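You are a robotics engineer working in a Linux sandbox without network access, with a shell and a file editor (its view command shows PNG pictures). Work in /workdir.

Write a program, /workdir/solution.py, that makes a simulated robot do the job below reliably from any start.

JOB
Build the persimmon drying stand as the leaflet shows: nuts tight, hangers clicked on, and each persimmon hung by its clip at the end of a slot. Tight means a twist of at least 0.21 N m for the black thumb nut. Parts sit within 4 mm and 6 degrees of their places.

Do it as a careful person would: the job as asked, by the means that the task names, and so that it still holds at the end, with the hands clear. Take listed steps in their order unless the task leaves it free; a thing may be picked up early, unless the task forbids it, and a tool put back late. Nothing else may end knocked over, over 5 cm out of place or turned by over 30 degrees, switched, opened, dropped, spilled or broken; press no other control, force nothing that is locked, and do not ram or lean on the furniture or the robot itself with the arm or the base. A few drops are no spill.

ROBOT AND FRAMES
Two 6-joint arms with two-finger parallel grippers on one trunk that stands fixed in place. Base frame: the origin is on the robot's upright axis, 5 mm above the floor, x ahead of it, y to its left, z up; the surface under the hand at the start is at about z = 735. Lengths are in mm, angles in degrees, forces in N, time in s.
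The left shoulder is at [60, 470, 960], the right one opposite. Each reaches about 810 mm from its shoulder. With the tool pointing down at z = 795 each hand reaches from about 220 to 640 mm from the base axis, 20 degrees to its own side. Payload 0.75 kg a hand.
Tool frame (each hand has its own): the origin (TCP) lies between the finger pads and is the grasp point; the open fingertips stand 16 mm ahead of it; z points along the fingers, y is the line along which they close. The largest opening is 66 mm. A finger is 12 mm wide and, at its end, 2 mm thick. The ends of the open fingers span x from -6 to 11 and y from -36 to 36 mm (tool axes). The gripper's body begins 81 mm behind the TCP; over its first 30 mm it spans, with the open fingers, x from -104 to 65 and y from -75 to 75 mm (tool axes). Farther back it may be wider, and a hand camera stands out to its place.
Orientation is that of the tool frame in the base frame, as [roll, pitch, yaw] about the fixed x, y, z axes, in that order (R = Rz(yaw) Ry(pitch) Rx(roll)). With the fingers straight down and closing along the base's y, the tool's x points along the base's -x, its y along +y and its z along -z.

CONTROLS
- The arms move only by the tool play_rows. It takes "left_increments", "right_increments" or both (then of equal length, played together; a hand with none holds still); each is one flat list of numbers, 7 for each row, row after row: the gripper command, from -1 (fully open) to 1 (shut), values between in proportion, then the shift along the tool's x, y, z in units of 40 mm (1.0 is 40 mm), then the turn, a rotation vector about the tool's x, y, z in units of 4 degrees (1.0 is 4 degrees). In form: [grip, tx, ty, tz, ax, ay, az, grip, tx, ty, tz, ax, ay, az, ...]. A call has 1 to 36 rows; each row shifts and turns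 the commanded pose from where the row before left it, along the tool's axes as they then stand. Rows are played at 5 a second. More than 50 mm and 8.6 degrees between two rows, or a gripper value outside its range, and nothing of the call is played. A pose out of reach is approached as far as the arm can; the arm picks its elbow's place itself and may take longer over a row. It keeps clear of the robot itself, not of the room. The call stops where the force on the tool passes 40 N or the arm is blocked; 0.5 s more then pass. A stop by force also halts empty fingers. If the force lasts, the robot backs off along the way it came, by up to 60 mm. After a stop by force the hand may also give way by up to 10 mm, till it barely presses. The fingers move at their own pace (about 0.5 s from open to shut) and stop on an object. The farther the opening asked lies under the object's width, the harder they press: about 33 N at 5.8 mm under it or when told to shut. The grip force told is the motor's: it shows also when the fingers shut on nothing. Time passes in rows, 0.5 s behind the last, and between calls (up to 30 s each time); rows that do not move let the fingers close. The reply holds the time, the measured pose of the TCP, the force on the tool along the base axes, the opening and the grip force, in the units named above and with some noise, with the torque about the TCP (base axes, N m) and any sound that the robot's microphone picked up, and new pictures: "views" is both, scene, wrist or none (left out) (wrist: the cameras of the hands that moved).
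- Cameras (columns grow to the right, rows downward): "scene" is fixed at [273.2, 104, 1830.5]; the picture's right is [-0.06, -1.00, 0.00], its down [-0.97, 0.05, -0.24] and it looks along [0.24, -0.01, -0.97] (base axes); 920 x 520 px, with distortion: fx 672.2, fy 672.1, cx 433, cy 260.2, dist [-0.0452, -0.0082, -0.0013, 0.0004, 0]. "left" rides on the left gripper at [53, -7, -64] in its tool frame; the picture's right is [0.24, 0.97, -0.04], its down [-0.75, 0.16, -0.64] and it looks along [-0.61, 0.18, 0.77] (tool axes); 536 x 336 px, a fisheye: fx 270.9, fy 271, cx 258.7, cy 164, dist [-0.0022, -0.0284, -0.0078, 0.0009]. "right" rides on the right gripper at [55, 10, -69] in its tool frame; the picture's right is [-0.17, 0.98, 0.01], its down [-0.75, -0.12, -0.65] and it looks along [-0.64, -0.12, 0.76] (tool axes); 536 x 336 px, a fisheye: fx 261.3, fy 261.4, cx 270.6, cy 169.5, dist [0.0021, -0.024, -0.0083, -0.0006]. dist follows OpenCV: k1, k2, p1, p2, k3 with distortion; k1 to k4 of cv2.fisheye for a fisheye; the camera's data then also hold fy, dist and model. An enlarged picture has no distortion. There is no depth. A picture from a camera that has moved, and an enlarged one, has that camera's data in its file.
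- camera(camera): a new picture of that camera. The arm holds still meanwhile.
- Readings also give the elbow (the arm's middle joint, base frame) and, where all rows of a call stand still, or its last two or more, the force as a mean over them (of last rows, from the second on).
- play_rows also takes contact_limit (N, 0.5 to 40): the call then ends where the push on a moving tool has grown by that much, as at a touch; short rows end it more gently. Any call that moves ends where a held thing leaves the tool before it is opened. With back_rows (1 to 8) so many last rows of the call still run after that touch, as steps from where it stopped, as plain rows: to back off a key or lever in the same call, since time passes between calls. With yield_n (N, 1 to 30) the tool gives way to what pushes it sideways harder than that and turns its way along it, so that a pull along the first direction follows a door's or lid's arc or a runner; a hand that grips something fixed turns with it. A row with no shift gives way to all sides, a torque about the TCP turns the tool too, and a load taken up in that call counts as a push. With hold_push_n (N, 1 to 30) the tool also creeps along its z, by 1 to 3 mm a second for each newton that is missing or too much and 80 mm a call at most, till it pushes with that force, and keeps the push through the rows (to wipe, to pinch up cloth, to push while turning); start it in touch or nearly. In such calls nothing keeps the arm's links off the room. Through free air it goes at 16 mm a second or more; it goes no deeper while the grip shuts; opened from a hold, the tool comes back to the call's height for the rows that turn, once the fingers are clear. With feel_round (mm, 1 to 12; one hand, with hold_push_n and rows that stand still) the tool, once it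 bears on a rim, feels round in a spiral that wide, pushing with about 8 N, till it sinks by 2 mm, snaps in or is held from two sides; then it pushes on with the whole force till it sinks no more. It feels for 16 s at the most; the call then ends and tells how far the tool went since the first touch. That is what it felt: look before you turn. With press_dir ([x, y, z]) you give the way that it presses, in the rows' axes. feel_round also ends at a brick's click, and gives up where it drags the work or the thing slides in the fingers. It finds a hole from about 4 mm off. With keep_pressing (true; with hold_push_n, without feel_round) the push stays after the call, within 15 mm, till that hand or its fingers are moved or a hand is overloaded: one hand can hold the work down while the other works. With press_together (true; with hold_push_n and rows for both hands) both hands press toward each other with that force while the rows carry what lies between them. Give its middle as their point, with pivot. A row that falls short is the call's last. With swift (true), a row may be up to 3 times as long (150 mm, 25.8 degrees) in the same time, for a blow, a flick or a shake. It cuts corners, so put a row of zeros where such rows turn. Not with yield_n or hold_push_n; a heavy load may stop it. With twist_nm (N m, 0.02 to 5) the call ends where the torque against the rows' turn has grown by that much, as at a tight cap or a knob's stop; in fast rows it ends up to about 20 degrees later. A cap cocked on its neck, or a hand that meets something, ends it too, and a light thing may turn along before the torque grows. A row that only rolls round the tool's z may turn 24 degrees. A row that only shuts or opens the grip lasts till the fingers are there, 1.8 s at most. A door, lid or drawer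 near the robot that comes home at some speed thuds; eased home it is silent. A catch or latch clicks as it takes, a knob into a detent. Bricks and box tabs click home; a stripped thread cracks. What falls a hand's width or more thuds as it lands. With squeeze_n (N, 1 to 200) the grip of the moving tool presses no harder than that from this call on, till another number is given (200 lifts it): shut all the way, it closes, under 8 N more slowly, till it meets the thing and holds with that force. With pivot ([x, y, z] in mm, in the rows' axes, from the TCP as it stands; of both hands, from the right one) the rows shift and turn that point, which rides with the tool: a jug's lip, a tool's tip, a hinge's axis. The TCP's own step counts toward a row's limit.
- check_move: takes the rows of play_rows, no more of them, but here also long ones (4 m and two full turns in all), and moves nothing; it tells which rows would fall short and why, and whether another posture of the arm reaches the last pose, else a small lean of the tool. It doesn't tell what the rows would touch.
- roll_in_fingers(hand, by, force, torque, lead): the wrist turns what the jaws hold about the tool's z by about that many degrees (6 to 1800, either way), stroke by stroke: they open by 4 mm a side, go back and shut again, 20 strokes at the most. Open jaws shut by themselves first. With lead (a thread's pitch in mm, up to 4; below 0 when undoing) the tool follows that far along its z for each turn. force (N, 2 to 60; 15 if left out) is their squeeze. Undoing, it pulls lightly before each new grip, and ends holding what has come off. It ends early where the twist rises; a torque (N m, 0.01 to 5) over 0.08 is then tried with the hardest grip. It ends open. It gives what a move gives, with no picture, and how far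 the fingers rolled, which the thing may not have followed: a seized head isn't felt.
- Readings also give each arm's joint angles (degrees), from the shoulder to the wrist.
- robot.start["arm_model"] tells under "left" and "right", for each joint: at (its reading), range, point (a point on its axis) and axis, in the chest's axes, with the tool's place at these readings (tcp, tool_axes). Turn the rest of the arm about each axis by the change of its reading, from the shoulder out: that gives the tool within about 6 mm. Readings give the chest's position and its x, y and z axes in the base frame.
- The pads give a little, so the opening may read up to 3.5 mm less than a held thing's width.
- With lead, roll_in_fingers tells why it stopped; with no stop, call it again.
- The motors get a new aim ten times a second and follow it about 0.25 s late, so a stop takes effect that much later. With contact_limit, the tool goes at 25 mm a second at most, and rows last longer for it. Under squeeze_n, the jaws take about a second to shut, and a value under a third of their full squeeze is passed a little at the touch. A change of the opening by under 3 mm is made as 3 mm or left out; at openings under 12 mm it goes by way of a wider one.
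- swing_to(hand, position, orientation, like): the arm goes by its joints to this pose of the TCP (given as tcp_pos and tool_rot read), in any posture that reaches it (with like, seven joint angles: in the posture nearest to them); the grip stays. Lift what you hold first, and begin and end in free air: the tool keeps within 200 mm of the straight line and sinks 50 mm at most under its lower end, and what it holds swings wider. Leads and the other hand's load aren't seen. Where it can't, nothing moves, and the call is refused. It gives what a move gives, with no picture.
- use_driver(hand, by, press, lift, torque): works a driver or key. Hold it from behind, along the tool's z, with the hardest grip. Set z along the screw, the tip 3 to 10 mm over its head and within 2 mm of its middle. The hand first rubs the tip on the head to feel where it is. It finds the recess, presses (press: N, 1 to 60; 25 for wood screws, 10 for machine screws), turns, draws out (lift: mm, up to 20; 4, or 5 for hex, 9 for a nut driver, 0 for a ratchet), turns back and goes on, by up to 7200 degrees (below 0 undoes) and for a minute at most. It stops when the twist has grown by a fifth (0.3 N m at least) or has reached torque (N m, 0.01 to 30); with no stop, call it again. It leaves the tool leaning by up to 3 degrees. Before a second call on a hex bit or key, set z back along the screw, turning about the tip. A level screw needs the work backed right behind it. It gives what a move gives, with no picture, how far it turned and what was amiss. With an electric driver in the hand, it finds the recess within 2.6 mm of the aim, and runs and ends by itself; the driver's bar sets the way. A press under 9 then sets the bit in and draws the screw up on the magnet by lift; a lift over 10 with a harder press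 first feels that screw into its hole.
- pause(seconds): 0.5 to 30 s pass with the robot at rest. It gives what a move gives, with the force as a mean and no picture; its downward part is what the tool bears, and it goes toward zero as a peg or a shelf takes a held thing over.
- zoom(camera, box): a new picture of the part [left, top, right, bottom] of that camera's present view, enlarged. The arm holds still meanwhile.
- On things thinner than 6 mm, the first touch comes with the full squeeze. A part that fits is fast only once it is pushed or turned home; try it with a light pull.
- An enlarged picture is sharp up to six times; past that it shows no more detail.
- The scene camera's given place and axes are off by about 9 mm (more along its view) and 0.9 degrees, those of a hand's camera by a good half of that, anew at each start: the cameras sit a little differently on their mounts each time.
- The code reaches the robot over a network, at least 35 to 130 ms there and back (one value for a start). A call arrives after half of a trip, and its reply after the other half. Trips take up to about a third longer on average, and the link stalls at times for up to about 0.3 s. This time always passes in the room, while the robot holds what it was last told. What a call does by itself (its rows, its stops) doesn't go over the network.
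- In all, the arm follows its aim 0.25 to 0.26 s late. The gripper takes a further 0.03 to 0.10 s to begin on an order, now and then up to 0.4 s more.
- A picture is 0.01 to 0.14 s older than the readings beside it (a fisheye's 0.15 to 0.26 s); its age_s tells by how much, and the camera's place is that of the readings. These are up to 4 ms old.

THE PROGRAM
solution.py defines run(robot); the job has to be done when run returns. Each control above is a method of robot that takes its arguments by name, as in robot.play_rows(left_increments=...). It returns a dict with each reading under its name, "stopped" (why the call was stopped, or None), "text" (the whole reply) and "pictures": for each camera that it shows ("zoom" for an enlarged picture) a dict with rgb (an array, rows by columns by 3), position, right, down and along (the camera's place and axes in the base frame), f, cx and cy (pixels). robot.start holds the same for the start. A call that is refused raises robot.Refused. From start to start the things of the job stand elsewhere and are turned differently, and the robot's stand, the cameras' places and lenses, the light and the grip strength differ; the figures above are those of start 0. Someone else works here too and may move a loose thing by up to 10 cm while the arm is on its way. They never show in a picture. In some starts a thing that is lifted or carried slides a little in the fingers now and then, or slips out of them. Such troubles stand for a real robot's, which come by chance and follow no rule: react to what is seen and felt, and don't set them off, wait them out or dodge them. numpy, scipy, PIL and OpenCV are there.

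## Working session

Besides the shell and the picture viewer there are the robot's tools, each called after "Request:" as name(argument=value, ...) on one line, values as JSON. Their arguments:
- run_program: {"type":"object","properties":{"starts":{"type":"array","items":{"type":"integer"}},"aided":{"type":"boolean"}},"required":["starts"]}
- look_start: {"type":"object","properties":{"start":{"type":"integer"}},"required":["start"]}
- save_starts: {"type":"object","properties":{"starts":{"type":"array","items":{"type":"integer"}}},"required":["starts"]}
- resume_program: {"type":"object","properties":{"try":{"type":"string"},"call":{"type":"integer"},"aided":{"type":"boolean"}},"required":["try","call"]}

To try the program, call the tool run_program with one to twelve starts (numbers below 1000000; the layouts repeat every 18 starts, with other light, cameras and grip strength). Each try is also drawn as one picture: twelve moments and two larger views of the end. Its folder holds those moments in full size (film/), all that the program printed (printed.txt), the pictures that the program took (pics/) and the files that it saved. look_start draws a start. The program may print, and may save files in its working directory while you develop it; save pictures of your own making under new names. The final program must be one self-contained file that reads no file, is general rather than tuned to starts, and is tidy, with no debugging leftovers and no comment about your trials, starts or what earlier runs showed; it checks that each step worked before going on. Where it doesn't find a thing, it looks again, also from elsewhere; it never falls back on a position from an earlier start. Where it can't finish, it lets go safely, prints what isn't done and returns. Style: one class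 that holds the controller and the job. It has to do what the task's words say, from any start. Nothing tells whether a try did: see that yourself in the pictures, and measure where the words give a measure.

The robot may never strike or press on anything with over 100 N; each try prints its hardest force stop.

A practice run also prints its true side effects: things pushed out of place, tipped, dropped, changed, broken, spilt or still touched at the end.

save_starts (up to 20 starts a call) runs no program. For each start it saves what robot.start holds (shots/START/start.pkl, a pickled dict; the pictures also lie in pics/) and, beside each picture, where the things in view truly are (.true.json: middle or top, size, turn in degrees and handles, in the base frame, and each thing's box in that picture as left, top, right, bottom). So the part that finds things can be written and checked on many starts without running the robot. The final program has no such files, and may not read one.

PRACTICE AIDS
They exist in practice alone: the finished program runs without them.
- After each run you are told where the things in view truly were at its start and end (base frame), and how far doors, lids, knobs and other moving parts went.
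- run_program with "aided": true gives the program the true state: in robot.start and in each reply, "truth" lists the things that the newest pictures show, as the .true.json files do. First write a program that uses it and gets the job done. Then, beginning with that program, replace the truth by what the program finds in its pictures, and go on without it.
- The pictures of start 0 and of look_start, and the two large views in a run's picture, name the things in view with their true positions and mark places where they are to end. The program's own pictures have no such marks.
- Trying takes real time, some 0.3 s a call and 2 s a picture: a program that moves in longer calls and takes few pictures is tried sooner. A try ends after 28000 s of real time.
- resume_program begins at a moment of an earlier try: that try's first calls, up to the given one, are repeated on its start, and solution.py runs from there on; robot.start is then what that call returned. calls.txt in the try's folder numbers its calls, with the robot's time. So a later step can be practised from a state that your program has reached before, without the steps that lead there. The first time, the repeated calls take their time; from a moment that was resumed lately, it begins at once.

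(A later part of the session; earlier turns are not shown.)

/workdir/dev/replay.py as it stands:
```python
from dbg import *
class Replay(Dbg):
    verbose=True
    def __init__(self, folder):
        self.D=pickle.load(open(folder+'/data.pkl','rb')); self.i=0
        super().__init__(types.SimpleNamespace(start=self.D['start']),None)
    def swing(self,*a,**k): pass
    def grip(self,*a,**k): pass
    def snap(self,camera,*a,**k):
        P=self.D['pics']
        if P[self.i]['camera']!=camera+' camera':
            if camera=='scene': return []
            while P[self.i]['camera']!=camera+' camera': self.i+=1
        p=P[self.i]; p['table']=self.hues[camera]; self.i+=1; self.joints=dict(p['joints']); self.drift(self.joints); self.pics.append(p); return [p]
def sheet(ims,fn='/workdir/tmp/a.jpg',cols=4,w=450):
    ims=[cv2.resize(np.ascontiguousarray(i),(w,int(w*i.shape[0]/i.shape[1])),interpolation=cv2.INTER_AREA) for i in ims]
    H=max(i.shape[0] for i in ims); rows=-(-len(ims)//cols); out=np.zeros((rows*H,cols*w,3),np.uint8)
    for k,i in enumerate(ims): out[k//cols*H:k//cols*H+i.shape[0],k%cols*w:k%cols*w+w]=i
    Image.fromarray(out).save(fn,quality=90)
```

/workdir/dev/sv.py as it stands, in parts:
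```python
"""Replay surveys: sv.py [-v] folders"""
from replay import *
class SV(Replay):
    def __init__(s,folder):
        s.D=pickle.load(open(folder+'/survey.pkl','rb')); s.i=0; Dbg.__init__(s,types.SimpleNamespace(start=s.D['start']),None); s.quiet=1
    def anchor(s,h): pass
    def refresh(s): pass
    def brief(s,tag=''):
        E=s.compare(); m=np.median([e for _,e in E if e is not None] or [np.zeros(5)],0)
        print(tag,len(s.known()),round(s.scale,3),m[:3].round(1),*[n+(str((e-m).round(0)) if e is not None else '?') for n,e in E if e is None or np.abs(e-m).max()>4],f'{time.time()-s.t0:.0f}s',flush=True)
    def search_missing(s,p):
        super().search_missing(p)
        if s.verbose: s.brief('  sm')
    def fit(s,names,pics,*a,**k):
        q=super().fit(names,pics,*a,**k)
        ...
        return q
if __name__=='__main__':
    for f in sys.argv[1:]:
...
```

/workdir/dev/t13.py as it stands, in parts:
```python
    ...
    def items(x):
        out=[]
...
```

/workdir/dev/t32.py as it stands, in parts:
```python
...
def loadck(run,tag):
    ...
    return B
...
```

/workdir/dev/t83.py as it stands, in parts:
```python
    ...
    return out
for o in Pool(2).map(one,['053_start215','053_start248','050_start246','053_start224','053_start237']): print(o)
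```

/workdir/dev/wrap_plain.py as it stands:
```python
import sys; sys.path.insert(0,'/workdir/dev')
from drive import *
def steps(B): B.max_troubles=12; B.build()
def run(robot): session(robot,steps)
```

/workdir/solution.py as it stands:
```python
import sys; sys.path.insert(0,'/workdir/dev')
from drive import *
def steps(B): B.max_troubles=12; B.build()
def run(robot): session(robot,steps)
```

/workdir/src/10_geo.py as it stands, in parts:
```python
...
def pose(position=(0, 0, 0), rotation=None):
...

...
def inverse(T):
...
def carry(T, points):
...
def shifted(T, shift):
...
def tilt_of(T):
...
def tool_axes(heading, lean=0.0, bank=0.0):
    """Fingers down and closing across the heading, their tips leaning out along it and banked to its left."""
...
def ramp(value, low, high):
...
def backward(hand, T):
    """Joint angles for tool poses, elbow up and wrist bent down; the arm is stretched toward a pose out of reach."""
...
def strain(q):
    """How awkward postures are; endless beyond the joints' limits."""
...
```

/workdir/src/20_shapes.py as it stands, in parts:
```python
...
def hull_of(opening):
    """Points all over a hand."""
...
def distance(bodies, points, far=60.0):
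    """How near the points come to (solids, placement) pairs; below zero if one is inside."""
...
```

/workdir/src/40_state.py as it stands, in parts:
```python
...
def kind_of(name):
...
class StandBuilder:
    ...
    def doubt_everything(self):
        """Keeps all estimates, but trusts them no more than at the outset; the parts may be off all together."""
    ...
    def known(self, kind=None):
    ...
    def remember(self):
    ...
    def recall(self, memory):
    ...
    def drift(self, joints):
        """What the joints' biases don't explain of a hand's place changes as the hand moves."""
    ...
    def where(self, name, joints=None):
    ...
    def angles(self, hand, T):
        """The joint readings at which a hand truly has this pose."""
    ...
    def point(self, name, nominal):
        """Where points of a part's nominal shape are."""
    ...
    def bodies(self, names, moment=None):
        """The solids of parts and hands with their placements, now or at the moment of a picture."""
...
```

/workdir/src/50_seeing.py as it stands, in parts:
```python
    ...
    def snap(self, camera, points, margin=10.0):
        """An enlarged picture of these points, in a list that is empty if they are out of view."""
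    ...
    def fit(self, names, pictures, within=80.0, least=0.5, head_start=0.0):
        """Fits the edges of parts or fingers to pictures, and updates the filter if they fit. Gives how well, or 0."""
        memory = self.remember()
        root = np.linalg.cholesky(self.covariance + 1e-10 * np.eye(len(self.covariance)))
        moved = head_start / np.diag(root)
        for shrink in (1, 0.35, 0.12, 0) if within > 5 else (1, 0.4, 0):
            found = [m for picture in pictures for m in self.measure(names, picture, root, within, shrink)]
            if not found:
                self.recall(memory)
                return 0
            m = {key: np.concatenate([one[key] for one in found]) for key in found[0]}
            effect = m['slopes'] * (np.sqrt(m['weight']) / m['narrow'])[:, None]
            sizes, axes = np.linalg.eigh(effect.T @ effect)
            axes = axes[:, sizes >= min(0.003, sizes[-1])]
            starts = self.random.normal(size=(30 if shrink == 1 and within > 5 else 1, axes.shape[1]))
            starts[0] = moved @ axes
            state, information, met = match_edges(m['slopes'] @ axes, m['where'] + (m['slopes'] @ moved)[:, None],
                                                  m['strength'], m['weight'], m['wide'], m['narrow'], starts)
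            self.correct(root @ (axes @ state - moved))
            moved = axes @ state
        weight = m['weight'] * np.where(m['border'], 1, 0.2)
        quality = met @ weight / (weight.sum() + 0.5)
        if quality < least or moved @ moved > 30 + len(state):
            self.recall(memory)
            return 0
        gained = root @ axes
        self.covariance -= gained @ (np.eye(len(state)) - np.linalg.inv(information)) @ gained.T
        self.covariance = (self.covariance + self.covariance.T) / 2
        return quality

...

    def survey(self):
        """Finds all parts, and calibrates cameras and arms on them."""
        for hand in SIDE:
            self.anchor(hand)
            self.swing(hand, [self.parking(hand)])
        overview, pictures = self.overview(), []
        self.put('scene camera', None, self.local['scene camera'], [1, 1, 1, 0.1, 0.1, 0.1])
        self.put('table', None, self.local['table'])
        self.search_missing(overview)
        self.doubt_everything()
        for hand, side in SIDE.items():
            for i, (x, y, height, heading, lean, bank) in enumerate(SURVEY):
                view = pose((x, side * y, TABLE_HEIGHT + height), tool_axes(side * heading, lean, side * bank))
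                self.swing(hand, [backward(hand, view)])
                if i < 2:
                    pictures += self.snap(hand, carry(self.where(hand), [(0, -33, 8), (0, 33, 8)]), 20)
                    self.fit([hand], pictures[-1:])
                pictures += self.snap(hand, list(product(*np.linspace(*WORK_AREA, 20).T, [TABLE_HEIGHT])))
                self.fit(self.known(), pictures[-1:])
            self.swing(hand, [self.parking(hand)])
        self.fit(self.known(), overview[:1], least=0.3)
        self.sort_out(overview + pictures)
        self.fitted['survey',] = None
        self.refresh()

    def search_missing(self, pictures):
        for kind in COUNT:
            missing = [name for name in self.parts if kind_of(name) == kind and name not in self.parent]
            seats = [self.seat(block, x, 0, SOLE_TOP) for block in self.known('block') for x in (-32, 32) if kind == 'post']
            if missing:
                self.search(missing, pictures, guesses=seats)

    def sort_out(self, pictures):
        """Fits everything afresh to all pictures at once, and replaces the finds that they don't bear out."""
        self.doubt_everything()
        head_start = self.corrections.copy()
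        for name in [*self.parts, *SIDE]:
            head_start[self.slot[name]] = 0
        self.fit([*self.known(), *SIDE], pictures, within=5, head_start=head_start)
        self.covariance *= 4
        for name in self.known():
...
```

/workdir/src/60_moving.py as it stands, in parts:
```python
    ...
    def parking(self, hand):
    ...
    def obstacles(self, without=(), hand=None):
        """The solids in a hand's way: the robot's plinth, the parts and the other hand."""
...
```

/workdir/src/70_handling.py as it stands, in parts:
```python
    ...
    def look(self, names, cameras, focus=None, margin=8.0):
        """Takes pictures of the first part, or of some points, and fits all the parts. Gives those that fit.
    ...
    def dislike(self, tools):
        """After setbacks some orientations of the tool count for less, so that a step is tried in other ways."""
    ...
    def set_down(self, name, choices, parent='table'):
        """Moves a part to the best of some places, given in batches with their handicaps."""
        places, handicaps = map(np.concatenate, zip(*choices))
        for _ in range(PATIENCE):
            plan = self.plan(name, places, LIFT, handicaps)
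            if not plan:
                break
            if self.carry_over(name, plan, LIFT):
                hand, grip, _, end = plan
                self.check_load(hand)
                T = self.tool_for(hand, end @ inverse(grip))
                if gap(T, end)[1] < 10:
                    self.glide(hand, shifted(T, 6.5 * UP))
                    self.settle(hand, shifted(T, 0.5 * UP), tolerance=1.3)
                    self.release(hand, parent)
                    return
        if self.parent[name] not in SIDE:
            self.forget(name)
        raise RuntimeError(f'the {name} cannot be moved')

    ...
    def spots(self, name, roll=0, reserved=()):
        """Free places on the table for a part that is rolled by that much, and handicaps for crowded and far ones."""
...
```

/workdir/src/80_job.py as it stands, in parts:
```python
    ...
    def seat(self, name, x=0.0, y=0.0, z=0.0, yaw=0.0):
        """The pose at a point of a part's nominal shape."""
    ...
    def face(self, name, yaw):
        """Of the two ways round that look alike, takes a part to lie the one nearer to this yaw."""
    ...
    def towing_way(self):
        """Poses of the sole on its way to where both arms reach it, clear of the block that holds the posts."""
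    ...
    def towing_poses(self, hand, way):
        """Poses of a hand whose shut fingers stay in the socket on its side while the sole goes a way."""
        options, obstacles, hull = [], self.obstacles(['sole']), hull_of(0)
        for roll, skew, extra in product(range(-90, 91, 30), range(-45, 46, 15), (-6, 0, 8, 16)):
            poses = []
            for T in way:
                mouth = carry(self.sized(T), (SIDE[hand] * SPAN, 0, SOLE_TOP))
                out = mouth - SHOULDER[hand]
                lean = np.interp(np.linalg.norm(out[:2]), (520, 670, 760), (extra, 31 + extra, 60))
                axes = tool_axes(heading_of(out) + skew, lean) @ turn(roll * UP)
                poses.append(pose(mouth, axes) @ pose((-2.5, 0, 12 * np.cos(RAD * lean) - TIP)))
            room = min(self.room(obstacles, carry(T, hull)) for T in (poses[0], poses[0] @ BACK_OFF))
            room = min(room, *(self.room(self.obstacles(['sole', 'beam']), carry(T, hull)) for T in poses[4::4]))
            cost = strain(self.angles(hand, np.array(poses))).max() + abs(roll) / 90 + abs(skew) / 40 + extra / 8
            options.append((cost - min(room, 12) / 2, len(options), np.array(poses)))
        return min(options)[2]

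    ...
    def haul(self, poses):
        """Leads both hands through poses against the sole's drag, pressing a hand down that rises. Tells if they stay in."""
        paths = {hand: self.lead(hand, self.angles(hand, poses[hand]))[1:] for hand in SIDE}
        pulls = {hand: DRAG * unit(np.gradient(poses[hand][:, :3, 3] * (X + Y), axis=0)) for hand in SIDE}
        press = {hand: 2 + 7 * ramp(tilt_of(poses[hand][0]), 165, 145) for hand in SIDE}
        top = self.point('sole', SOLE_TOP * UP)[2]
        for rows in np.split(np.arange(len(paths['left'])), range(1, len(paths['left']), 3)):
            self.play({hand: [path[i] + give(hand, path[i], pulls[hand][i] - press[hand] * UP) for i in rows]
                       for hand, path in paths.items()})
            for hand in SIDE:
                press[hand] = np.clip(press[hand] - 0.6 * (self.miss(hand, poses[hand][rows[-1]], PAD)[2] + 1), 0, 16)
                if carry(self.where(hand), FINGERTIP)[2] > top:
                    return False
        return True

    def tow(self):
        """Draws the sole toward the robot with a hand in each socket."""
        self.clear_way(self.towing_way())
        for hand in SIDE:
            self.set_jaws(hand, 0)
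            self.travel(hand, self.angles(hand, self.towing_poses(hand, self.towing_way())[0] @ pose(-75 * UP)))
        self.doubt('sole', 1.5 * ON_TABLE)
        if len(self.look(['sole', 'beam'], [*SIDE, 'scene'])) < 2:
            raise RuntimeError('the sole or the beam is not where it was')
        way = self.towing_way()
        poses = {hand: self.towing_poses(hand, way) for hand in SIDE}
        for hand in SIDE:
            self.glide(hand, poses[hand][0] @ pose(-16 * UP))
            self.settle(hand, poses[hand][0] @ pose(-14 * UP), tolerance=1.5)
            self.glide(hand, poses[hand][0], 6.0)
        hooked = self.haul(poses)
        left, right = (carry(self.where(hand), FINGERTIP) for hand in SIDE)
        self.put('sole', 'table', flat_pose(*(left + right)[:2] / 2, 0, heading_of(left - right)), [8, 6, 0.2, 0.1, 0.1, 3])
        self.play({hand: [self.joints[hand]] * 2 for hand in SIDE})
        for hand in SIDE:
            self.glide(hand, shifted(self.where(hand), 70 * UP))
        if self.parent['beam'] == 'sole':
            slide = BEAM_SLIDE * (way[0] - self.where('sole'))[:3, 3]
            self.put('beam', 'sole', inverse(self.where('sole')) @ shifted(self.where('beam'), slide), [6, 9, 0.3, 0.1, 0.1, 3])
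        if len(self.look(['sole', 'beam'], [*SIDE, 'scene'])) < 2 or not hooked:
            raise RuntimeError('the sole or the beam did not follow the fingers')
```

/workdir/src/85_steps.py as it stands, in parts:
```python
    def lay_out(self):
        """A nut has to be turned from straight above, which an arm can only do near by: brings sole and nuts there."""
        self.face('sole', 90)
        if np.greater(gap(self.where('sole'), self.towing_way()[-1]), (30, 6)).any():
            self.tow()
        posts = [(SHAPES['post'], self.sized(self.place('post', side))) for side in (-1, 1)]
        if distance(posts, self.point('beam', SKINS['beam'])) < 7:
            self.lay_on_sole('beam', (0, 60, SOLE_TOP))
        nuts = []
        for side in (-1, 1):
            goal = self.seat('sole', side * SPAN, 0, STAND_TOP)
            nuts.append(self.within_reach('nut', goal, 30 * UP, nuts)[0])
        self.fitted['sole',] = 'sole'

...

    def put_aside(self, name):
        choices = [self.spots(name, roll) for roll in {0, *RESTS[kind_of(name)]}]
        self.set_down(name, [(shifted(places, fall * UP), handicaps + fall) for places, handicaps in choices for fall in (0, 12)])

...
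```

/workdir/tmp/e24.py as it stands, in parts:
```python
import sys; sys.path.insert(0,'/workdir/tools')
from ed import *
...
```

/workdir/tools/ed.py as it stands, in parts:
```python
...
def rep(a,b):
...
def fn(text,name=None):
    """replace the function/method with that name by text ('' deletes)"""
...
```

```bash
cd /workdir; cat > tmp/e25.py <<'E'
import sys; sys.path.insert(0,'/workdir/tools')
from ed import *
fn('''    def survey(self):
        """Finds all parts, and calibrates cameras and arms on them."""
        for hand in SIDE:
            self.anchor(hand)
            self.swing(hand, [self.parking(hand)])
        overview = self.overview()
        self.put('scene camera', None, self.local['scene camera'], [1, 1, 1, 0.1, 0.1, 0.1])
        self.put('table', None, self.local['table'])
        self.search_missing(overview)
        self.doubt_everything()
        left, right = (self.calibrate(hand) for hand in SIDE)
        self.fit(self.known(), overview[:1], least=0.3)
        self.sort_out(overview + left + right)
        if not all(self.bears_out(self.known(), pictures) for pictures in (left, right)):
            raise RuntimeError('the pictures do not agree with each other')
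        self.fitted['survey',] = None
        self.refresh()

    def calibrate(self, hand):
        """Finds the errors of an arm and its camera from pictures of its fingers and of the parts, and gives these."""
        side, tips, views = SIDE[hand], [], []
        for x, y, height, heading, lean, bank in SURVEY:
            T = pose((x, side * y, TABLE_HEIGHT + height), tool_axes(side * heading, lean, side * bank))
            self.swing(hand, [backward(hand, T)])
            if len(tips) < 2:
                tips += self.snap(hand, carry(self.where(hand), [(0, -33, 8), (0, 33, 8)]), 20)
            views += self.snap(hand, list(product(*np.linspace(*WORK_AREA, 20).T, [TABLE_HEIGHT])))
        self.swing(hand, [self.parking(hand)])
        self.fit([hand], tips + views, least=0.4)
        for picture in views:
            self.drift(picture['joints'])
            self.fit(self.known(), [picture])
        return tips + views

    def bears_out(self, names, pictures):
        """Whether pictures show parts where they are taken to be."""
        memory = self.remember()
        quality = self.fit(names, pictures, within=3)
        self.recall(memory)
        return quality > 0
''','survey')
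rep('''            memory = self.remember()
            confirmed = self.fit([name], pictures, within=3)
            self.recall(memory)
            if not confirmed:
''','''            if not self.bears_out([name], pictures):
''')
rep('''            plan = self.plan(name, places, LIFT, handicaps)
''','''            falls = (0, 3, 12) if self.parent[name] in SIDE else (0,)
            plan = next(filter(None, (self.plan(name, shifted(places, fall * UP), LIFT, handicaps) for fall in falls)), None)
''')
rep('''"""Moves a part to the best of some places, given in batches with their handicaps."""''','''"""Moves a part to the best of some places, given in batches with handicaps. One that is held awry may drop a little."""''')
fn('''    def put_aside(self, name):
        self.set_down(name, [self.spots(name, roll) for roll in {0, *RESTS[kind_of(name)]}])
''')
rep('''            room = min(self.room(obstacles, carry(T, hull)) for T in (poses[0], poses[0] @ BACK_OFF))
            room = min(room, *(self.room(self.obstacles(['sole', 'beam']), carry(T, hull)) for T in poses[4::4]))
            cost = strain(self.angles(hand, np.array(poses))).max() + abs(roll) / 90 + abs(skew) / 40 + extra / 8
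            options.append((cost - min(room, 12) / 2, len(options), np.array(poses)))
''','''            room = min(distance(self.bodies(['sole']), carry(poses[0], PALM_SKIN)) - 5,
                       *(self.room(self.obstacles(['sole']), carry(T, hull)) for T in (poses[0], poses[0] @ BACK_OFF)),
                       *(self.room(self.obstacles(['sole', 'beam']), carry(T, hull)) for T in poses[4::4]))
            cost = strain(self.angles(hand, np.array(poses))).max() + abs(roll) / 90 + abs(skew) / 40 + extra / 8
            cost += 3 * ramp(180 - tilt_of(poses[0]), 38, 52) + max(12 - room, 0)**2 / 25 + 0.5 * self.dislike(poses[0])
            options.append((cost, len(options), np.array(poses)))
''')
rep("options, obstacles, hull = [], self.obstacles(['sole']), hull_of(0)","options, hull = [], hull_of(0)")
rep('''pressing a hand down that rises. Tells if they stay in."""''','''pressing a hand down that rises, as long as they stay in."""''')
rep('''                    return False
        return True

    def tow''','''                    return

    def tow''')
rep("        hooked = self.haul(poses)\n","        self.haul(poses)\n")
rep('''        if len(self.look(['sole', 'beam'], [*SIDE, 'scene'])) < 2 or not hooked:''','''        if len(self.look(['sole', 'beam'], [*SIDE, 'scene'])) < 2 or np.less(gap(self.where('sole'), way[0]), (10, 4)).all():''')
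rep('''        if np.greater(gap(self.where('sole'), self.towing_way()[-1]), (30, 6)).any():
            self.tow()
''','''        for _ in range(PATIENCE):
            if np.less(gap(self.where('sole'), self.towing_way()[-1]), (30, 6)).all():
                break
            self.tow()
''')
E
python tmp/e25.py; awk 'length>130' src/*.py; cd dev; time python sv.py ../runs/053_start228 ../runs/053_start244 & cd /workdir/dev; cat > t84.py <<'E'
from t32 import *
for run in ['053_start215','053_start248','050_start246','053_start224','053_start237','053_start213','053_start244','051_start243','050_start247']:
    B=loadck(run,'survey'); B.setbacks=0; B.face('sole',90); way=B.towing_way()
    left, right = (np.linalg.norm(B.point('sole', (side * SPAN, 0, 0)) - SHOULDER[hand]) for hand, side in SIDE.items())
    s=1 if left<right else -1; hand='right' if s>0 else 'left'
    B.put('beam','sole',inverse(B.where('sole'))@B.seat('sole',20*s,40,SOLE_TOP,40*s)); P=B.towing_poses(hand,way)
    print(run,hand,round(180-tilt_of(P[0])),'roll',round(np.degrees(np.arctan2(P[0][2,1],-P[0][2,0]))),'sole',round(distance(B.bodies(['sole']),carry(P[0],PALM_SKIN))),[round(B.room(B.obstacles(['sole','beam']),carry(T,hull_of(0)))) for T in (P[0]@pose(-75*UP),P[0]@BACK_OFF,*P[:16:3])])
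E
python t84.py; wait
```

```text
053_start215 right 40 roll -90 sole 24 [7, 2, 0, 11, 16, 16, 15, 15]
053_start248 right 44 roll -60 sole 16 [30, 26, 8, 14, 16, 15, 15, 15]
050_start246 right 40 roll -60 sole 17 [30, 23, 14, 13, 9, 12, 12, 12]
053_start224 right 40 roll 0 sole 9 [-1, 2, 3, 12, 6, 11, 14, 14]
053_start237 left 41 roll 0 sole 14 [30, 30, 14, 13, 12, 12, 12, 10]
053_start213 right 34 roll -30 sole 30 [22, 24, 12, 12, 11, 11, 11, 11]
053_start244 right 15 roll 0 sole 45 [30, 26, 11, 13, 14, 14, 14, 14]
051_start243 right 23 roll -90 sole 49 [11, 9, 9, 13, 13, 16, 16, 16]
050_start247 right 31 roll 0 sole 22 [17, 9, 10, 9, 11, 14, 14, 14]
53_start228 16 0.948 [  0.1 -13.    0.1] persimmon 3[ 4. -1.  0.  0. -0.] persimmon 4[5. 3. 0. 0. 0.] persimmon 5[ 4. -0. -0.  0.  0.] persimmon 6[ 4. -1.  0.  0.  0.] 50s
53_start244 16 1.013 [-6.7 -2.6 -1. ] 48s
real	1m39.182s
user	1m38.125s
sys	0m0.367s
```

```bash
cd /workdir; cat > tmp/e26.py <<'E'
import sys; sys.path.insert(0,'/workdir/tools')
from ed import *
rep("carry(T, hull)) for T in (poses[0], poses[0] @ BACK_OFF)),","carry(poses[0], hull - back * UP)) for back in (0, 35, 75)),")
E
python tmp/e26.py; cat > tools/tr <<'E'
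#!/bin/bash
for r in /workdir/runs/$1_*; do echo "== $(basename $r) $(grep -h TOW $r/log.txt | awk '{printf "%s%.0f ", substr($(NF-3),1,1),$(NF-2)}')"; grep -E "TROUBLE|FOUND|ENDED|CPU|LOAD" $r/log.txt | sed 's/.*\[ *[0-9]* *\([0-9]*\)\] \(TROUBLE\|FOUND\|ENDED\|CPU\|LOAD\)/\1 \2/; s/the arm was stopped: stopped in row [0-9]* //; s/; the commanded.*//; s/TROUBLE //' | cut -c1-130; done
E
chmod +x tools/tr; sed -i 's/max_troubles=12/max_troubles=20/' dev/wrap_plain.py; cp dev/wrap_plain.py solution.py
```

```text
(no output)
```

Request:
run_program(starts=[233,230,228,206,201,218,251,225], aided=true)

```text
start 233: the program ran to its end; ended at 1569 s after 1082 calls; force stops 0; side effects: none; picture: runs/054_start233/film.png
truly, at the start (base frame, mm): drying stand sole middle [596.0, 96.0, 746.0], turned -83.0 degrees; notched beam middle [456.0, 33.0, 744.0], turned -84.0 degrees; stand post middle [578.0, -150.0, 821.0], turned 91.0 degrees; stand post middle [645.0, -155.0, 821.0], turned -3.0 degrees; peeled persimmon middle [343.0, 255.0, 773.0], turned -107.0 degrees; peeled persimmon middle [479.0, 320.0, 773.0], turned -92.0 degrees; peeled persimmon middle [617.0, 329.0, 773.0], turned -122.0 degrees; peeled persimmon middle [386.0, 368.0, 773.0], turned -110.0 degrees; peeled persimmon middle [494.0, 452.0, 773.0], turned -90.0 degrees; peeled persimmon middle [594.0, 420.0, 773.0], turned -101.0 degrees; black thumb nut middle [338.0, -48.0, 741.0], turned -75.0 degrees; black thumb nut middle [399.0, -97.0, 741.0], turned -62.0 degrees; green fruit hanger middle [477.0, -343.0, 750.0], turned 2.0 degrees; green fruit hanger middle [563.0, -294.0, 750.0], turned -15.0 degrees; green fruit hanger middle [689.0, -282.0, 750.0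], turned -7.0 degrees
truly, at the end (base frame, mm): drying stand sole middle [341.0, -3.0, 746.0], turned -89.0 degrees; notched beam middle [341.0, -4.0, 882.0], turned -89.0 degrees; stand post middle [343.0, -145.0, 821.0], turned 0.0 degrees; stand post middle [339.0, 139.0, 821.0], turned 90.0 degrees; peeled persimmon middle [392.0, -4.0, 865.0], turned 177.0 degrees; peeled persimmon middle [393.0, -79.0, 865.0], turned 165.0 degrees; peeled persimmon middle [290.0, -80.0, 865.0], turned -147.0 degrees; peeled persimmon middle [392.0, 72.0, 865.0], turned 159.0 degrees; peeled persimmon middle [289.0, -4.0, 865.0], turned -101.0 degrees; peeled persimmon middle [288.0, 71.0, 865.0], turned -157.0 degrees; black thumb nut middle [343.0, -145.0, 902.0], turned -168.0 degrees; black thumb nut middle [339.0, 139.0, 902.0], turned -170.0 degrees; green fruit hanger middle [341.0, -80.0, 890.0], turned -89.0 degrees; green fruit hanger middle [341.0, -4.0, 890.0], turned 91.0 degrees; green fruit hanger middle [340.0, 72.0, 890.0], turned 90.0 degrees

start 230: the program ran to its end; ended at 722 s after 301 calls; force stops 1, the hardest at 40 N; side effects: none; picture: runs/054_start230/film.png
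truly, at the start (base frame, mm): drying stand sole middle [529.0, 162.0, 757.0], turned -80.0 degrees; notched beam middle [401.0, 111.0, 755.0], turned -76.0 degrees; stand post middle [546.0, -66.0, 830.0], turned 101.0 degrees; stand post middle [611.0, -53.0, 830.0], turned 101.0 degrees; peeled persimmon middle [336.0, 349.0, 783.0], turned -76.0 degrees; peeled persimmon middle [421.0, 370.0, 783.0], turned -81.0 degrees; peeled persimmon middle [559.0, 394.0, 783.0], turned -83.0 degrees; peeled persimmon middle [250.0, 386.0, 783.0], turned -77.0 degrees; peeled persimmon middle [391.0, 460.0, 783.0], turned -85.0 degrees; peeled persimmon middle [637.0, 482.0, 783.0], turned -84.0 degrees; black thumb nut middle [455.0, -112.0, 752.0], turned -28.0 degrees; black thumb nut middle [352.0, -115.0, 752.0], turned -59.0 degrees; green fruit hanger middle [452.0, -284.0, 760.0], turned -26.0 degrees; green fruit hanger middle [572.0, -229.0, 760.0], turned 20.0 degrees; green fruit hanger middle [643.0, -248.0, 760.0], turned 28.0 degrees; post block middle [579.0, -60.0, 757.0], turned -79.0 degrees
truly, at the end (base frame, mm): drying stand sole middle [529.0, 162.0, 757.0], turned -80.0 degrees; notched beam middle [438.0, 39.0, 755.0], turned -76.0 degrees; stand post middle [546.0, -66.0, 830.0], turned 101.0 degrees; stand post middle [611.0, -53.0, 830.0], turned 101.0 degrees; peeled persimmon middle [494.0, 493.0, 783.0], turned -116.0 degrees; peeled persimmon middle [421.0, 370.0, 783.0], turned -81.0 degrees; peeled persimmon middle [559.0, 394.0, 783.0], turned -83.0 degrees; peeled persimmon middle [250.0, 386.0, 783.0], turned -77.0 degrees; peeled persimmon middle [391.0, 460.0, 783.0], turned -85.0 degrees; peeled persimmon middle [637.0,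 482.0, 783.0], turned -84.0 degrees; black thumb nut middle [527.0, -391.0, 752.0], turned -96.0 degrees; black thumb nut middle [346.0, -243.0, 752.0], turned 25.0 degrees; green fruit hanger middle [452.0, -284.0, 760.0], turned -26.0 degrees; green fruit hanger middle [572.0, -229.0, 760.0], turned 20.0 degrees; green fruit hanger middle [643.0, -248.0, 760.0], turned 28.0 degrees
Not done: sole
Not done: post -1
Not done: post 1
Not done: beam
Not done: nut -1
Not done: twist -1
Not done: nut 1
Not done: twist 1
Not done: hanger -1
Not done: hanger 0
Not done: hanger 1
Not done: persimmon -1 1
Not done: persimmon 0 1
Not done: persimmon 1 1
Not done: persimmon -1 -1
Not done: persimmon 0 -1
Not done: persimmon 1 -1
Not done: inspection

start 228: the program ran to its end; ended at 1694 s after 1116 calls; force stops 0; side effects: none; picture: runs/054_start228/film.png
truly, at the start (base frame, mm): drying stand sole middle [610.0, 43.0, 753.0], turned -88.0 degrees; notched beam middle [486.0, 31.0, 751.0], turned -92.0 degrees; stand post middle [548.0, -174.0, 820.0], turned 71.0 degrees; stand post middle [606.0, -192.0, 820.0], turned 165.0 degrees; peeled persimmon middle [353.0, 296.0, 777.0], turned -80.0 degrees; peeled persimmon middle [442.0, 317.0, 777.0], turned -109.0 degrees; peeled persimmon middle [572.0, 314.0, 777.0], turned -61.0 degrees; peeled persimmon middle [360.0, 406.0, 777.0], turned -80.0 degrees; peeled persimmon middle [647.0, 309.0, 777.0], turned -95.0 degrees; peeled persimmon middle [543.0, 399.0, 777.0], turned -88.0 degrees; black thumb nut middle [490.0, -166.0, 749.0], turned -68.0 degrees; black thumb nut middle [447.0, -188.0, 749.0], turned -60.0 degrees; green fruit hanger middle [351.0, -211.0, 757.0], turned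 17.0 degrees; green fruit hanger middle [539.0, -343.0, 757.0], turned -5.0 degrees; green fruit hanger middle [606.0, -343.0, 757.0], turned 12.0 degrees; post block middle [577.0, -183.0, 753.0], turned -107.0 degrees
truly, at the end (base frame, mm): drying stand sole middle [346.0, 30.0, 753.0], turned -87.0 degrees; notched beam middle [345.0, 30.0, 876.0], turned -87.0 degrees; stand post middle [352.0, -98.0, 820.0], turned 92.0 degrees; stand post middle [340.0, 158.0, 820.0], turned -178.0 degrees; peeled persimmon middle [395.0, -36.0, 861.0], turned -131.0 degrees; peeled persimmon middle [392.0, 32.0, 861.0], turned 162.0 degrees; peeled persimmon middle [389.0, 101.0, 861.0], turned -112.0 degrees; peeled persimmon middle [302.0, -40.0, 861.0], turned -67.0 degrees; peeled persimmon middle [296.0, 96.0, 861.0], turned -95.0 degrees; peeled persimmon middle [299.0, 29.0, 861.0], turned -169.0 degrees; black thumb nut middle [340.0, 158.0, 894.0], turned 11.0 degrees; black thumb nut middle [352.0, -98.0, 894.0], turned -159.0 degrees; green fruit hanger middle [348.0, -38.0, 883.0], turned 93.0 degrees; green fruit hanger middle [345.0, 30.0, 883.0], turned 92.0 degrees; green fruit hanger middle [342.0, 98.0, 883.0], turned 92.0 degrees

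start 206: the program ran to its end; ended at 1493 s after 1009 calls; force stops 0; side effects: none; picture: runs/054_start206/film.png
truly, at the start (base frame, mm): drying stand sole middle [613.0, 58.0, 757.0], turned -77.0 degrees; notched beam middle [465.0, 51.0, 755.0], turned -86.0 degrees; stand post middle [525.0, -193.0, 829.0], turned 90.0 degrees; stand post middle [591.0, -193.0, 829.0], turned 90.0 degrees; peeled persimmon middle [367.0, 201.0, 782.0], turned -89.0 degrees; peeled persimmon middle [469.0, 284.0, 782.0], turned -97.0 degrees; peeled persimmon middle [554.0, 310.0, 782.0], turned -102.0 degrees; peeled persimmon middle [409.0, 386.0, 782.0], turned -95.0 degrees; peeled persimmon middle [510.0, 371.0, 782.0], turned -70.0 degrees; peeled persimmon middle [653.0, 403.0, 782.0], turned -83.0 degrees; black thumb nut middle [406.0, -109.0, 752.0], turned -85.0 degrees; black thumb nut middle [376.0, -206.0, 752.0], turned -74.0 degrees; green fruit hanger middle [480.0, -364.0, 760.0], turned -36.0 degrees; green fruit hanger middle [583.0, -324.0, 760.0], turned -8.0 degrees; green fruit hanger middle [704.0, -310.0, 760.0], turned 35.0 degrees; post block middle [558.0, -193.0, 757.0], turned -90.0 degrees
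truly, at the end (base frame, mm): drying stand sole middle [351.0, 5.0, 757.0], turned -91.0 degrees; notched beam middle [320.0, 4.0, 885.0], turned -102.0 degrees; stand post middle [350.0, -134.0, 829.0], turned 89.0 degrees; stand post middle [351.0, 140.0, 830.0], turned 179.0 degrees; peeled persimmon middle [315.0, 306.0, 782.0], turned -149.0 degrees; peeled persimmon middle [469.0, 284.0, 782.0], turned -97.0 degrees; peeled persimmon middle [554.0, 310.0, 782.0], turned -102.0 degrees; peeled persimmon middle [409.0, 386.0, 782.0], turned -95.0 degrees; peeled persimmon middle [510.0, 371.0, 782.0], turned -70.0 degrees; peeled persimmon middle [653.0, 403.0, 782.0], turned -83.0 degrees; black thumb nut middle [348.0, 138.0, 909.0], turned 99.0 degrees; black thumb nut middle [350.0, -134.0, 908.0], turned -68.0 degrees; green fruit hanger middle [418.0, -350.0, 760.0], turned -180.0 degrees; green fruit hanger middle [583.0, -324.0, 760.0], turned -8.0 degrees; green fruit hanger middle [704.0, -310.0, 760.0], turned 35.0 degrees
Not done: hanger -1
Not done: hanger 0
Not done: hanger 1
Not done: persimmon -1 1
Not done: persimmon 0 1
Not done: persimmon 1 1
Not done: persimmon -1 -1
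Not done: persimmon 0 -1
Not done: persimmon 1 -1
Not done: inspection

start 201: the program ran to its end; ended at 1667 s after 1093 calls; force stops 0; side effects: none; picture: runs/054_start201/film.png
truly, at the start (base frame, mm): drying stand sole middle [596.0, -65.0, 754.0], turned -108.0 degrees; notched beam middle [375.0, -30.0, 752.0], turned -121.0 degrees; stand post middle [494.0, -320.0, 822.0], turned 75.0 degrees; stand post middle [553.0, -336.0, 822.0], turned 161.0 degrees; peeled persimmon middle [373.0, 181.0, 778.0], turned -103.0 degrees; peeled persimmon middle [482.0, 175.0, 778.0], turned -71.0 degrees; peeled persimmon middle [671.0, 149.0, 778.0], turned -94.0 degrees; peeled persimmon middle [496.0, 302.0, 778.0], turned -142.0 degrees; peeled persimmon middle [576.0, 272.0, 778.0], turned -69.0 degrees; peeled persimmon middle [702.0, 250.0, 778.0], turned -95.0 degrees; black thumb nut middle [426.0, -266.0, 749.0], turned -99.0 degrees; black thumb nut middle [299.0, -298.0, 749.0], turned -129.0 degrees; green fruit hanger middle [370.0, -451.0, 757.0], turned 24.0 degrees; green fruit hanger middle [455.0, -444.0, 757.0], turned 6.0 degrees; green fruit hanger middle [572.0, -494.0, 757.0], turned 37.0 degrees; post block middle [524.0, -328.0, 754.0], turned -105.0 degrees
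truly, at the end (base frame, mm): drying stand sole middle [342.0, 8.0, 754.0], turned -91.0 degrees; notched beam middle [342.0, 8.0, 878.0], turned -91.0 degrees; stand post middle [340.0, -122.0, 822.0], turned 88.0 degrees; stand post middle [343.0, 138.0, 822.0], turned 178.0 degrees; peeled persimmon middle [388.0, -62.0, 863.0], turned -48.0 degrees; peeled persimmon middle [295.0, 78.0, 863.0], turned -144.0 degrees; peeled persimmon middle [294.0, -60.0, 863.0], turned -101.0 degrees; peeled persimmon middle [389.0, 7.0, 863.0], turned 137.0 degrees; peeled persimmon middle [390.0, 77.0, 863.0], turned -118.0 degrees; peeled persimmon middle [295.0, 8.0, 863.0], turned -99.0 degrees; black thumb nut middle [340.0, -122.0, 896.0], turned -16.0 degrees; black thumb nut middle [343.0, 138.0, 896.0], turned -138.0 degrees; green fruit hanger middle [341.0, -61.0, 885.0], turned -91.0 degrees; green fruit hanger middle [342.0, 8.0, 885.0], turned -91.0 degrees; green fruit hanger middle [342.0, 77.0, 885.0], turned 89.0 degrees

start 218: the program ran to its end; ended at 1599 s after 1081 calls; force stops 0; side effects: none; picture: runs/054_start218/film.png
truly, at the start (base frame, mm): drying stand sole middle [594.0, 92.0, 746.0], turned -101.0 degrees; notched beam middle [395.0, 34.0, 744.0], turned -84.0 degrees; stand post middle [625.0, -180.0, 815.0], turned 98.0 degrees; stand post middle [687.0, -170.0, 815.0], turned 98.0 degrees; peeled persimmon middle [412.0, 307.0, 770.0], turned -105.0 degrees; peeled persimmon middle [486.0, 338.0, 770.0], turned -83.0 degrees; peeled persimmon middle [636.0, 320.0, 770.0], turned -98.0 degrees; peeled persimmon middle [274.0, 381.0, 770.0], turned -64.0 degrees; peeled persimmon middle [433.0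, 407.0, 770.0], turned -104.0 degrees; peeled persimmon middle [492.0, 446.0, 770.0], turned -89.0 degrees; black thumb nut middle [524.0, -205.0, 741.0], turned -96.0 degrees; black thumb nut middle [543.0, -132.0, 741.0], turned -92.0 degrees; green fruit hanger middle [480.0, -374.0, 749.0], turned 9.0 degrees; green fruit hanger middle [572.0, -333.0, 749.0], turned 11.0 degrees; green fruit hanger middle [678.0, -328.0, 749.0], turned -23.0 degrees
truly, at the end (base frame, mm): drying stand sole middle [348.0, -1.0, 746.0], turned -91.0 degrees; notched beam middle [349.0, -2.0, 872.0], turned -91.0 degrees; stand post middle [347.0, -133.0, 815.0], turned 89.0 degrees; stand post middle [350.0, 132.0, 815.0], turned 178.0 degrees; peeled persimmon middle [396.0, -73.0, 857.0], turned -177.0 degrees; peeled persimmon middle [397.0, -2.0, 857.0], turned -174.0 degrees; peeled persimmon middle [301.0, -1.0, 857.0], turned -127.0 degrees; peeled persimmon middle [398.0, 68.0, 857.0], turned 172.0 degrees; peeled persimmon middle [299.0, -72.0, 857.0], turned 140.0 degrees; peeled persimmon middle [302.0, 69.0, 857.0], turned -105.0 degrees; black thumb nut middle [350.0, 132.0, 891.0], turned 5.0 degrees; black thumb nut middle [347.0, -133.0, 891.0], turned -15.0 degrees; green fruit hanger middle [348.0, -72.0, 880.0], turned -91.0 degrees; green fruit hanger middle [349.0, -2.0, 880.0], turned 89.0 degrees; green fruit hanger middle [350.0, 69.0, 880.0], turned 89.0 degrees

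start 251: the program ran to its end; ended at 1865 s after 1195 calls; force stops 0; side effects: none; picture: runs/054_start251/film.png
truly, at the start (base frame, mm): drying stand sole middle [596.0, 96.0, 746.0], turned -83.0 degrees; notched beam middle [456.0, 33.0, 744.0], turned -84.0 degrees; stand post middle [578.0, -150.0, 821.0], turned 91.0 degrees; stand post middle [645.0, -155.0, 821.0], turned -3.0 degrees; peeled persimmon middle [343.0, 255.0, 773.0], turned -107.0 degrees; peeled persimmon middle [479.0, 320.0, 773.0], turned -92.0 degrees; peeled persimmon middle [617.0, 329.0, 773.0], turned -122.0 degrees; peeled persimmon middle [386.0, 368.0, 773.0], turned -110.0 degrees; peeled persimmon middle [494.0, 452.0, 773.0], turned -90.0 degrees; peeled persimmon middle [594.0, 420.0, 773.0], turned -101.0 degrees; black thumb nut middle [338.0, -48.0, 741.0], turned -75.0 degrees; black thumb nut middle [399.0, -97.0, 741.0], turned -62.0 degrees; green fruit hanger middle [477.0, -343.0, 750.0], turned 2.0 degrees; green fruit hanger middle [563.0, -294.0, 750.0], turned -15.0 degrees; green fruit hanger middle [689.0, -282.0, 750.0], turned -7.0 degrees
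truly, at the end (base frame, mm): drying stand sole middle [345.0, -1.0, 746.0], turned -91.0 degrees; notched beam middle [344.0, -1.0, 882.0], turned -90.0 degrees; stand post middle [343.0, -143.0, 821.0], turned 88.0 degrees; stand post middle [346.0, 141.0, 821.0], turned 88.0 degrees; peeled persimmon middle [396.0, -1.0, 865.0], turned 161.0 degrees; peeled persimmon middle [395.0, -78.0, 865.0], turned 176.0 degrees; peeled persimmon middle [292.0, -76.0, 865.0], turned -150.0 degrees; peeled persimmon middle [397.0, 74.0, 865.0], turned 159.0 degrees; peeled persimmon middle [293.0, -1.0, 865.0], turned -101.0 degrees; peeled persimmon middle [294.0, 76.0, 865.0], turned 139.0 degrees; black thumb nut middle [346.0, 141.0, 902.0], turned 46.0 degrees; black thumb nut middle [343.0, -143.0, 902.0], turned 103.0 degrees; green fruit hanger middle [344.0, -77.0, 890.0], turned -90.0 degrees; green fruit hanger middle [344.0, -1.0, 890.0], turned 90.0 degrees; green fruit hanger middle [345.0, 75.0, 890.0], turned 89.0 degrees

start 225: the program ran to its end; ended at 1654 s after 1076 calls; force stops 0; side effects: none; picture: runs/054_start225/film.png
truly, at the start (base frame, mm): drying stand sole middle [596.0, 45.0, 753.0], turned -86.0 degrees; notched beam middle [450.0, 68.0, 751.0], turned -90.0 degrees; stand post middle [560.0, -197.0, 829.0], turned 77.0 degrees; stand post middle [627.0, -213.0, 829.0], turned 72.0 degrees; peeled persimmon middle [381.0, 161.0, 780.0], turned -55.0 degrees; peeled persimmon middle [482.0, 291.0, 780.0], turned -71.0 degrees; peeled persimmon middle [586.0, 300.0, 780.0], turned -79.0 degrees; peeled persimmon middle [348.0, 257.0, 780.0], turned -110.0 degrees; peeled persimmon middle [493.0,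 415.0, 780.0], turned -47.0 degrees; peeled persimmon middle [619.0, 371.0, 780.0], turned -72.0 degrees; black thumb nut middle [376.0, -201.0, 748.0], turned -91.0 degrees; black thumb nut middle [451.0, -270.0, 748.0], turned -68.0 degrees; green fruit hanger middle [514.0, -338.0, 757.0], turned -7.0 degrees; green fruit hanger middle [573.0, -347.0, 757.0], turned -2.0 degrees; green fruit hanger middle [727.0, -312.0, 757.0], turned -10.0 degrees
truly, at the end (base frame, mm): drying stand sole middle [350.0, 28.0, 753.0], turned -88.0 degrees; notched beam middle [350.0, 29.0, 891.0], turned -88.0 degrees; stand post middle [356.0, -116.0, 829.0], turned 92.0 degrees; stand post middle [344.0, 173.0, 829.0], turned 91.0 degrees; peeled persimmon middle [297.0, 27.0, 874.0], turned -10.0 degrees; peeled persimmon middle [405.0, -46.0, 874.0], turned -156.0 degrees; peeled persimmon middle [399.0, 108.0, 874.0], turned -94.0 degrees; peeled persimmon middle [402.0, 31.0, 874.0], turned 162.0 degrees; peeled persimmon middle [300.0, -51.0, 874.0], turned -47.0 degrees; peeled persimmon middle [294.0, 104.0, 874.0], turned -153.0 degrees; black thumb nut middle [356.0, -116.0, 912.0], turned -169.0 degrees; black thumb nut middle [344.0, 173.0, 912.0], turned -168.0 degrees; green fruit hanger middle [353.0, -48.0, 900.0], turned 92.0 degrees; green fruit hanger middle [350.0, 29.0, 900.0], turned 92.0 degrees; green fruit hanger middle [347.0, 106.0, 900.0], turned 92.0 degrees
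```

```bash
cd /workdir; tools/tr 054
```

```text
== 054_start201 l44 r4 
509 mount_beam (left hand): the held thing left the tool
551 FOUND beam [345.6 -26.6 765.2] 0.28 [4.6 -7.5 -1.3 -0.2 0.3]
1667 CPU 210 MB 321
== 054_start206 l8 r39 
546 start_nut the place for the nut 1 is not to be seen
557 LOAD nut 1 True [-0.2 -0.2 0.4] tilt 1.41 [0.7 -0.4 -1.3 1.2 0.4]
620 start_nut the place for the nut 1 is not to be seen
630 LOAD nut 1 True [-0.0 -0.6 2.2] tilt 1.06 [0.2 -0.6 -2.3 5.1 0.1]
1036 click_hanger the place for the hanger 3 is not to be seen
1054 LOAD hanger 3 True [0.1 -0.1 0.2] tilt 0.51 [1.1 -0.3 -2.5 0.2 -0.5]
1090 click_hanger the hanger 3 has not clicked
1098 LOAD hanger 3 True [-0.0 0.1 0.2] tilt 0.76 [0.9 0.5 -2.2 -0.0 -0.2]
1120 click_hanger the place for the hanger 3 is not to be seen
1133 LOAD hanger 3 True [-0.2 0.2 0.1] tilt 0.18 [1.3 -0.1 -3.6 0.6 -0.8]
1154 click_hanger the place for the hanger 3 is not to be seen
1167 LOAD hanger 3 True [-0.1 -0.2 0.0] tilt 0.64 [1.0 0.1 -2.6 0.6 -0.4]
1240 click_hanger the place for the hanger 3 is not to be seen
1253 LOAD hanger 3 True [-0.0 0.0 0.0] tilt 1.02 [1.1 1.2 -3.1 0.2 0.0]
1273 click_hanger the place for the hanger 3 is not to be seen
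1283 LOAD hanger 3 True [0.1 0.2 -0.1] tilt 0.36 [1.5 0.4 -3.0 0.4 -0.6]
1302 click_hanger the place for the hanger 3 is not to be seen
1316 LOAD hanger 3 True [0.1 0.0 0.0] tilt 0.57 [0.8 0.6 -3.5 0.0 -0.4]
1336 click_hanger the place for the hanger 3 is not to be seen
1349 LOAD hanger 3 True [-0.1 0.0 0.0] tilt 0.58 [0.9 1.0 -3.4 -0.0 -0.4]
1416 click_hanger the place for the hanger 3 is not to be seen
1430 LOAD hanger 3 True [0.1 -0.0 -0.1] tilt 0.6 [1.5 0.4 -3.1 -0.2 -0.4]
1449 click_hanger the place for the hanger 3 is not to be seen
1459 LOAD hanger 3 True [0.3 -0.0 -0.1] tilt 0.15 [0.9 -0.3 -3.3 0.8 0.1]
1493 CPU 252 MB 336
== 054_start218 l12 r24 
1599 CPU 187 MB 324
== 054_start225 l11 r29 
572 start_nut the fingers did not close on the nut 2
600 FOUND nut 2 [291.4 -224.2 738.1] 0.02 [1.4 -2.2 -1.3 -0.6 0.0]
1654 CPU 226 MB 361
== 054_start228 l17 r40 
350 set_post the post 2 has slipped
362 LOAD post 2 True [-0.3 0.2 0.1] tilt 0.56 [0.6 -5.0 0.9 -0.8 0.6]
1026 hang_persimmon (left hand): the held thing left the tool
1047 FOUND persimmon 2 [366.6 294.4 741.3] 0.01 [6.6 -1.5 0.4 0.0 0.0]
1097 hang_persimmon (left hand): the held thing left the tool
1109 FOUND persimmon 2 [371.8 293.4 741.6] 0.01 [5.8 -1.6 0.7 0.0 0.0]
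1151 hang_persimmon (left hand): the held thing left the tool
1172 FOUND persimmon 2 [489.9 -32.3 778.0] 109.71 [2.0 -2.6 1.8 0.0 -1.3]
1257 hang_persimmon the persimmon 2 has slipped
1262 LOAD persimmon 2 True [-0.7 -53.9 0.2] tilt 35.38 [1.2 -2.3 0.2 0.0 -2.6]
1694 CPU 271 MB 454
== 054_start230 
264 lay_out (left hand): the force on the tool passed its limit at 40 N (the readings are from after the stop)
273 lay_out the beam cannot be moved
298 FOUND beam [429.3 46.1 741.5] 0.01 [-8.7 7.1 -2.2 0.2 0.0]
298 lay_out the beam cannot be moved
347 FOUND beam [429.3 46.2 741.4] 0.04 [-8.7 7.2 -2.3 0.2 0.0]
347 lay_out the beam cannot be moved
397 FOUND beam [429.3 46.2 741.3] 0.01 [-8.7 7.2 -2.4 0.2 0.0]
397 lay_out the beam cannot be moved
452 FOUND beam [429.3 46.3 741.3] 0.02 [-8.7 7.3 -2.4 0.2 0.0]
452 lay_out the beam cannot be moved
502 FOUND beam [429.3 46.3 741.1] 0.06 [-8.7 7.3 -2.5 0.2 0.1]
502 lay_out the beam cannot be moved
553 FOUND beam [429.3 46.5 740.9] 0.06 [-8.7 7.5 -2.8 0.2 0.1]
553 lay_out the beam cannot be moved
600 FOUND beam [429.3 46.5 740.8] 0.04 [-8.7 7.5 -2.9 0.2 0.0]
600 lay_out the beam cannot be moved
647 FOUND beam [429.3 46.6 740.6] 0.06 [-8.7 7.6 -3.0 0.2 0.1]
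647 lay_out the beam cannot be moved
695 FOUND beam [429.3 46.6 740.6] 0.05 [-8.7 7.6 -3.1 0.2 0.1]
722 CPU 286 MB 508
== 054_start233 l5 r39 
1569 CPU 203 MB 347
== 054_start251 l5 r52 l6 r24 
196 lay_out the nut 1 is not where it was
224 FOUND nut 1 [391.5 -5.4 732.4] 0.01 [4.5 1.6 -0.2 -7.8 0.0]
1649 hang_persimmon (left hand): the held thing left the tool
1664 FOUND persimmon 5 [579.3 343.8 767.6] 102.57 [1.7 3.4 0.9 0.0 -8.4]
1695 hang_persimmon the fingers did not close on the persimmon 5
1713 FOUND persimmon 5 [578.4 348.7 770.1] 104.1 [1.7 2.6 0.3 0.0 -1.9]
1742 hang_persimmon the persimmon 5 has slipped
1748 LOAD persimmon 5 True [0.7 -108.0 1.2] tilt 15.35 [2.5 2.5 -0.6 0.0 0.4]
1865 CPU 275 MB 343
```

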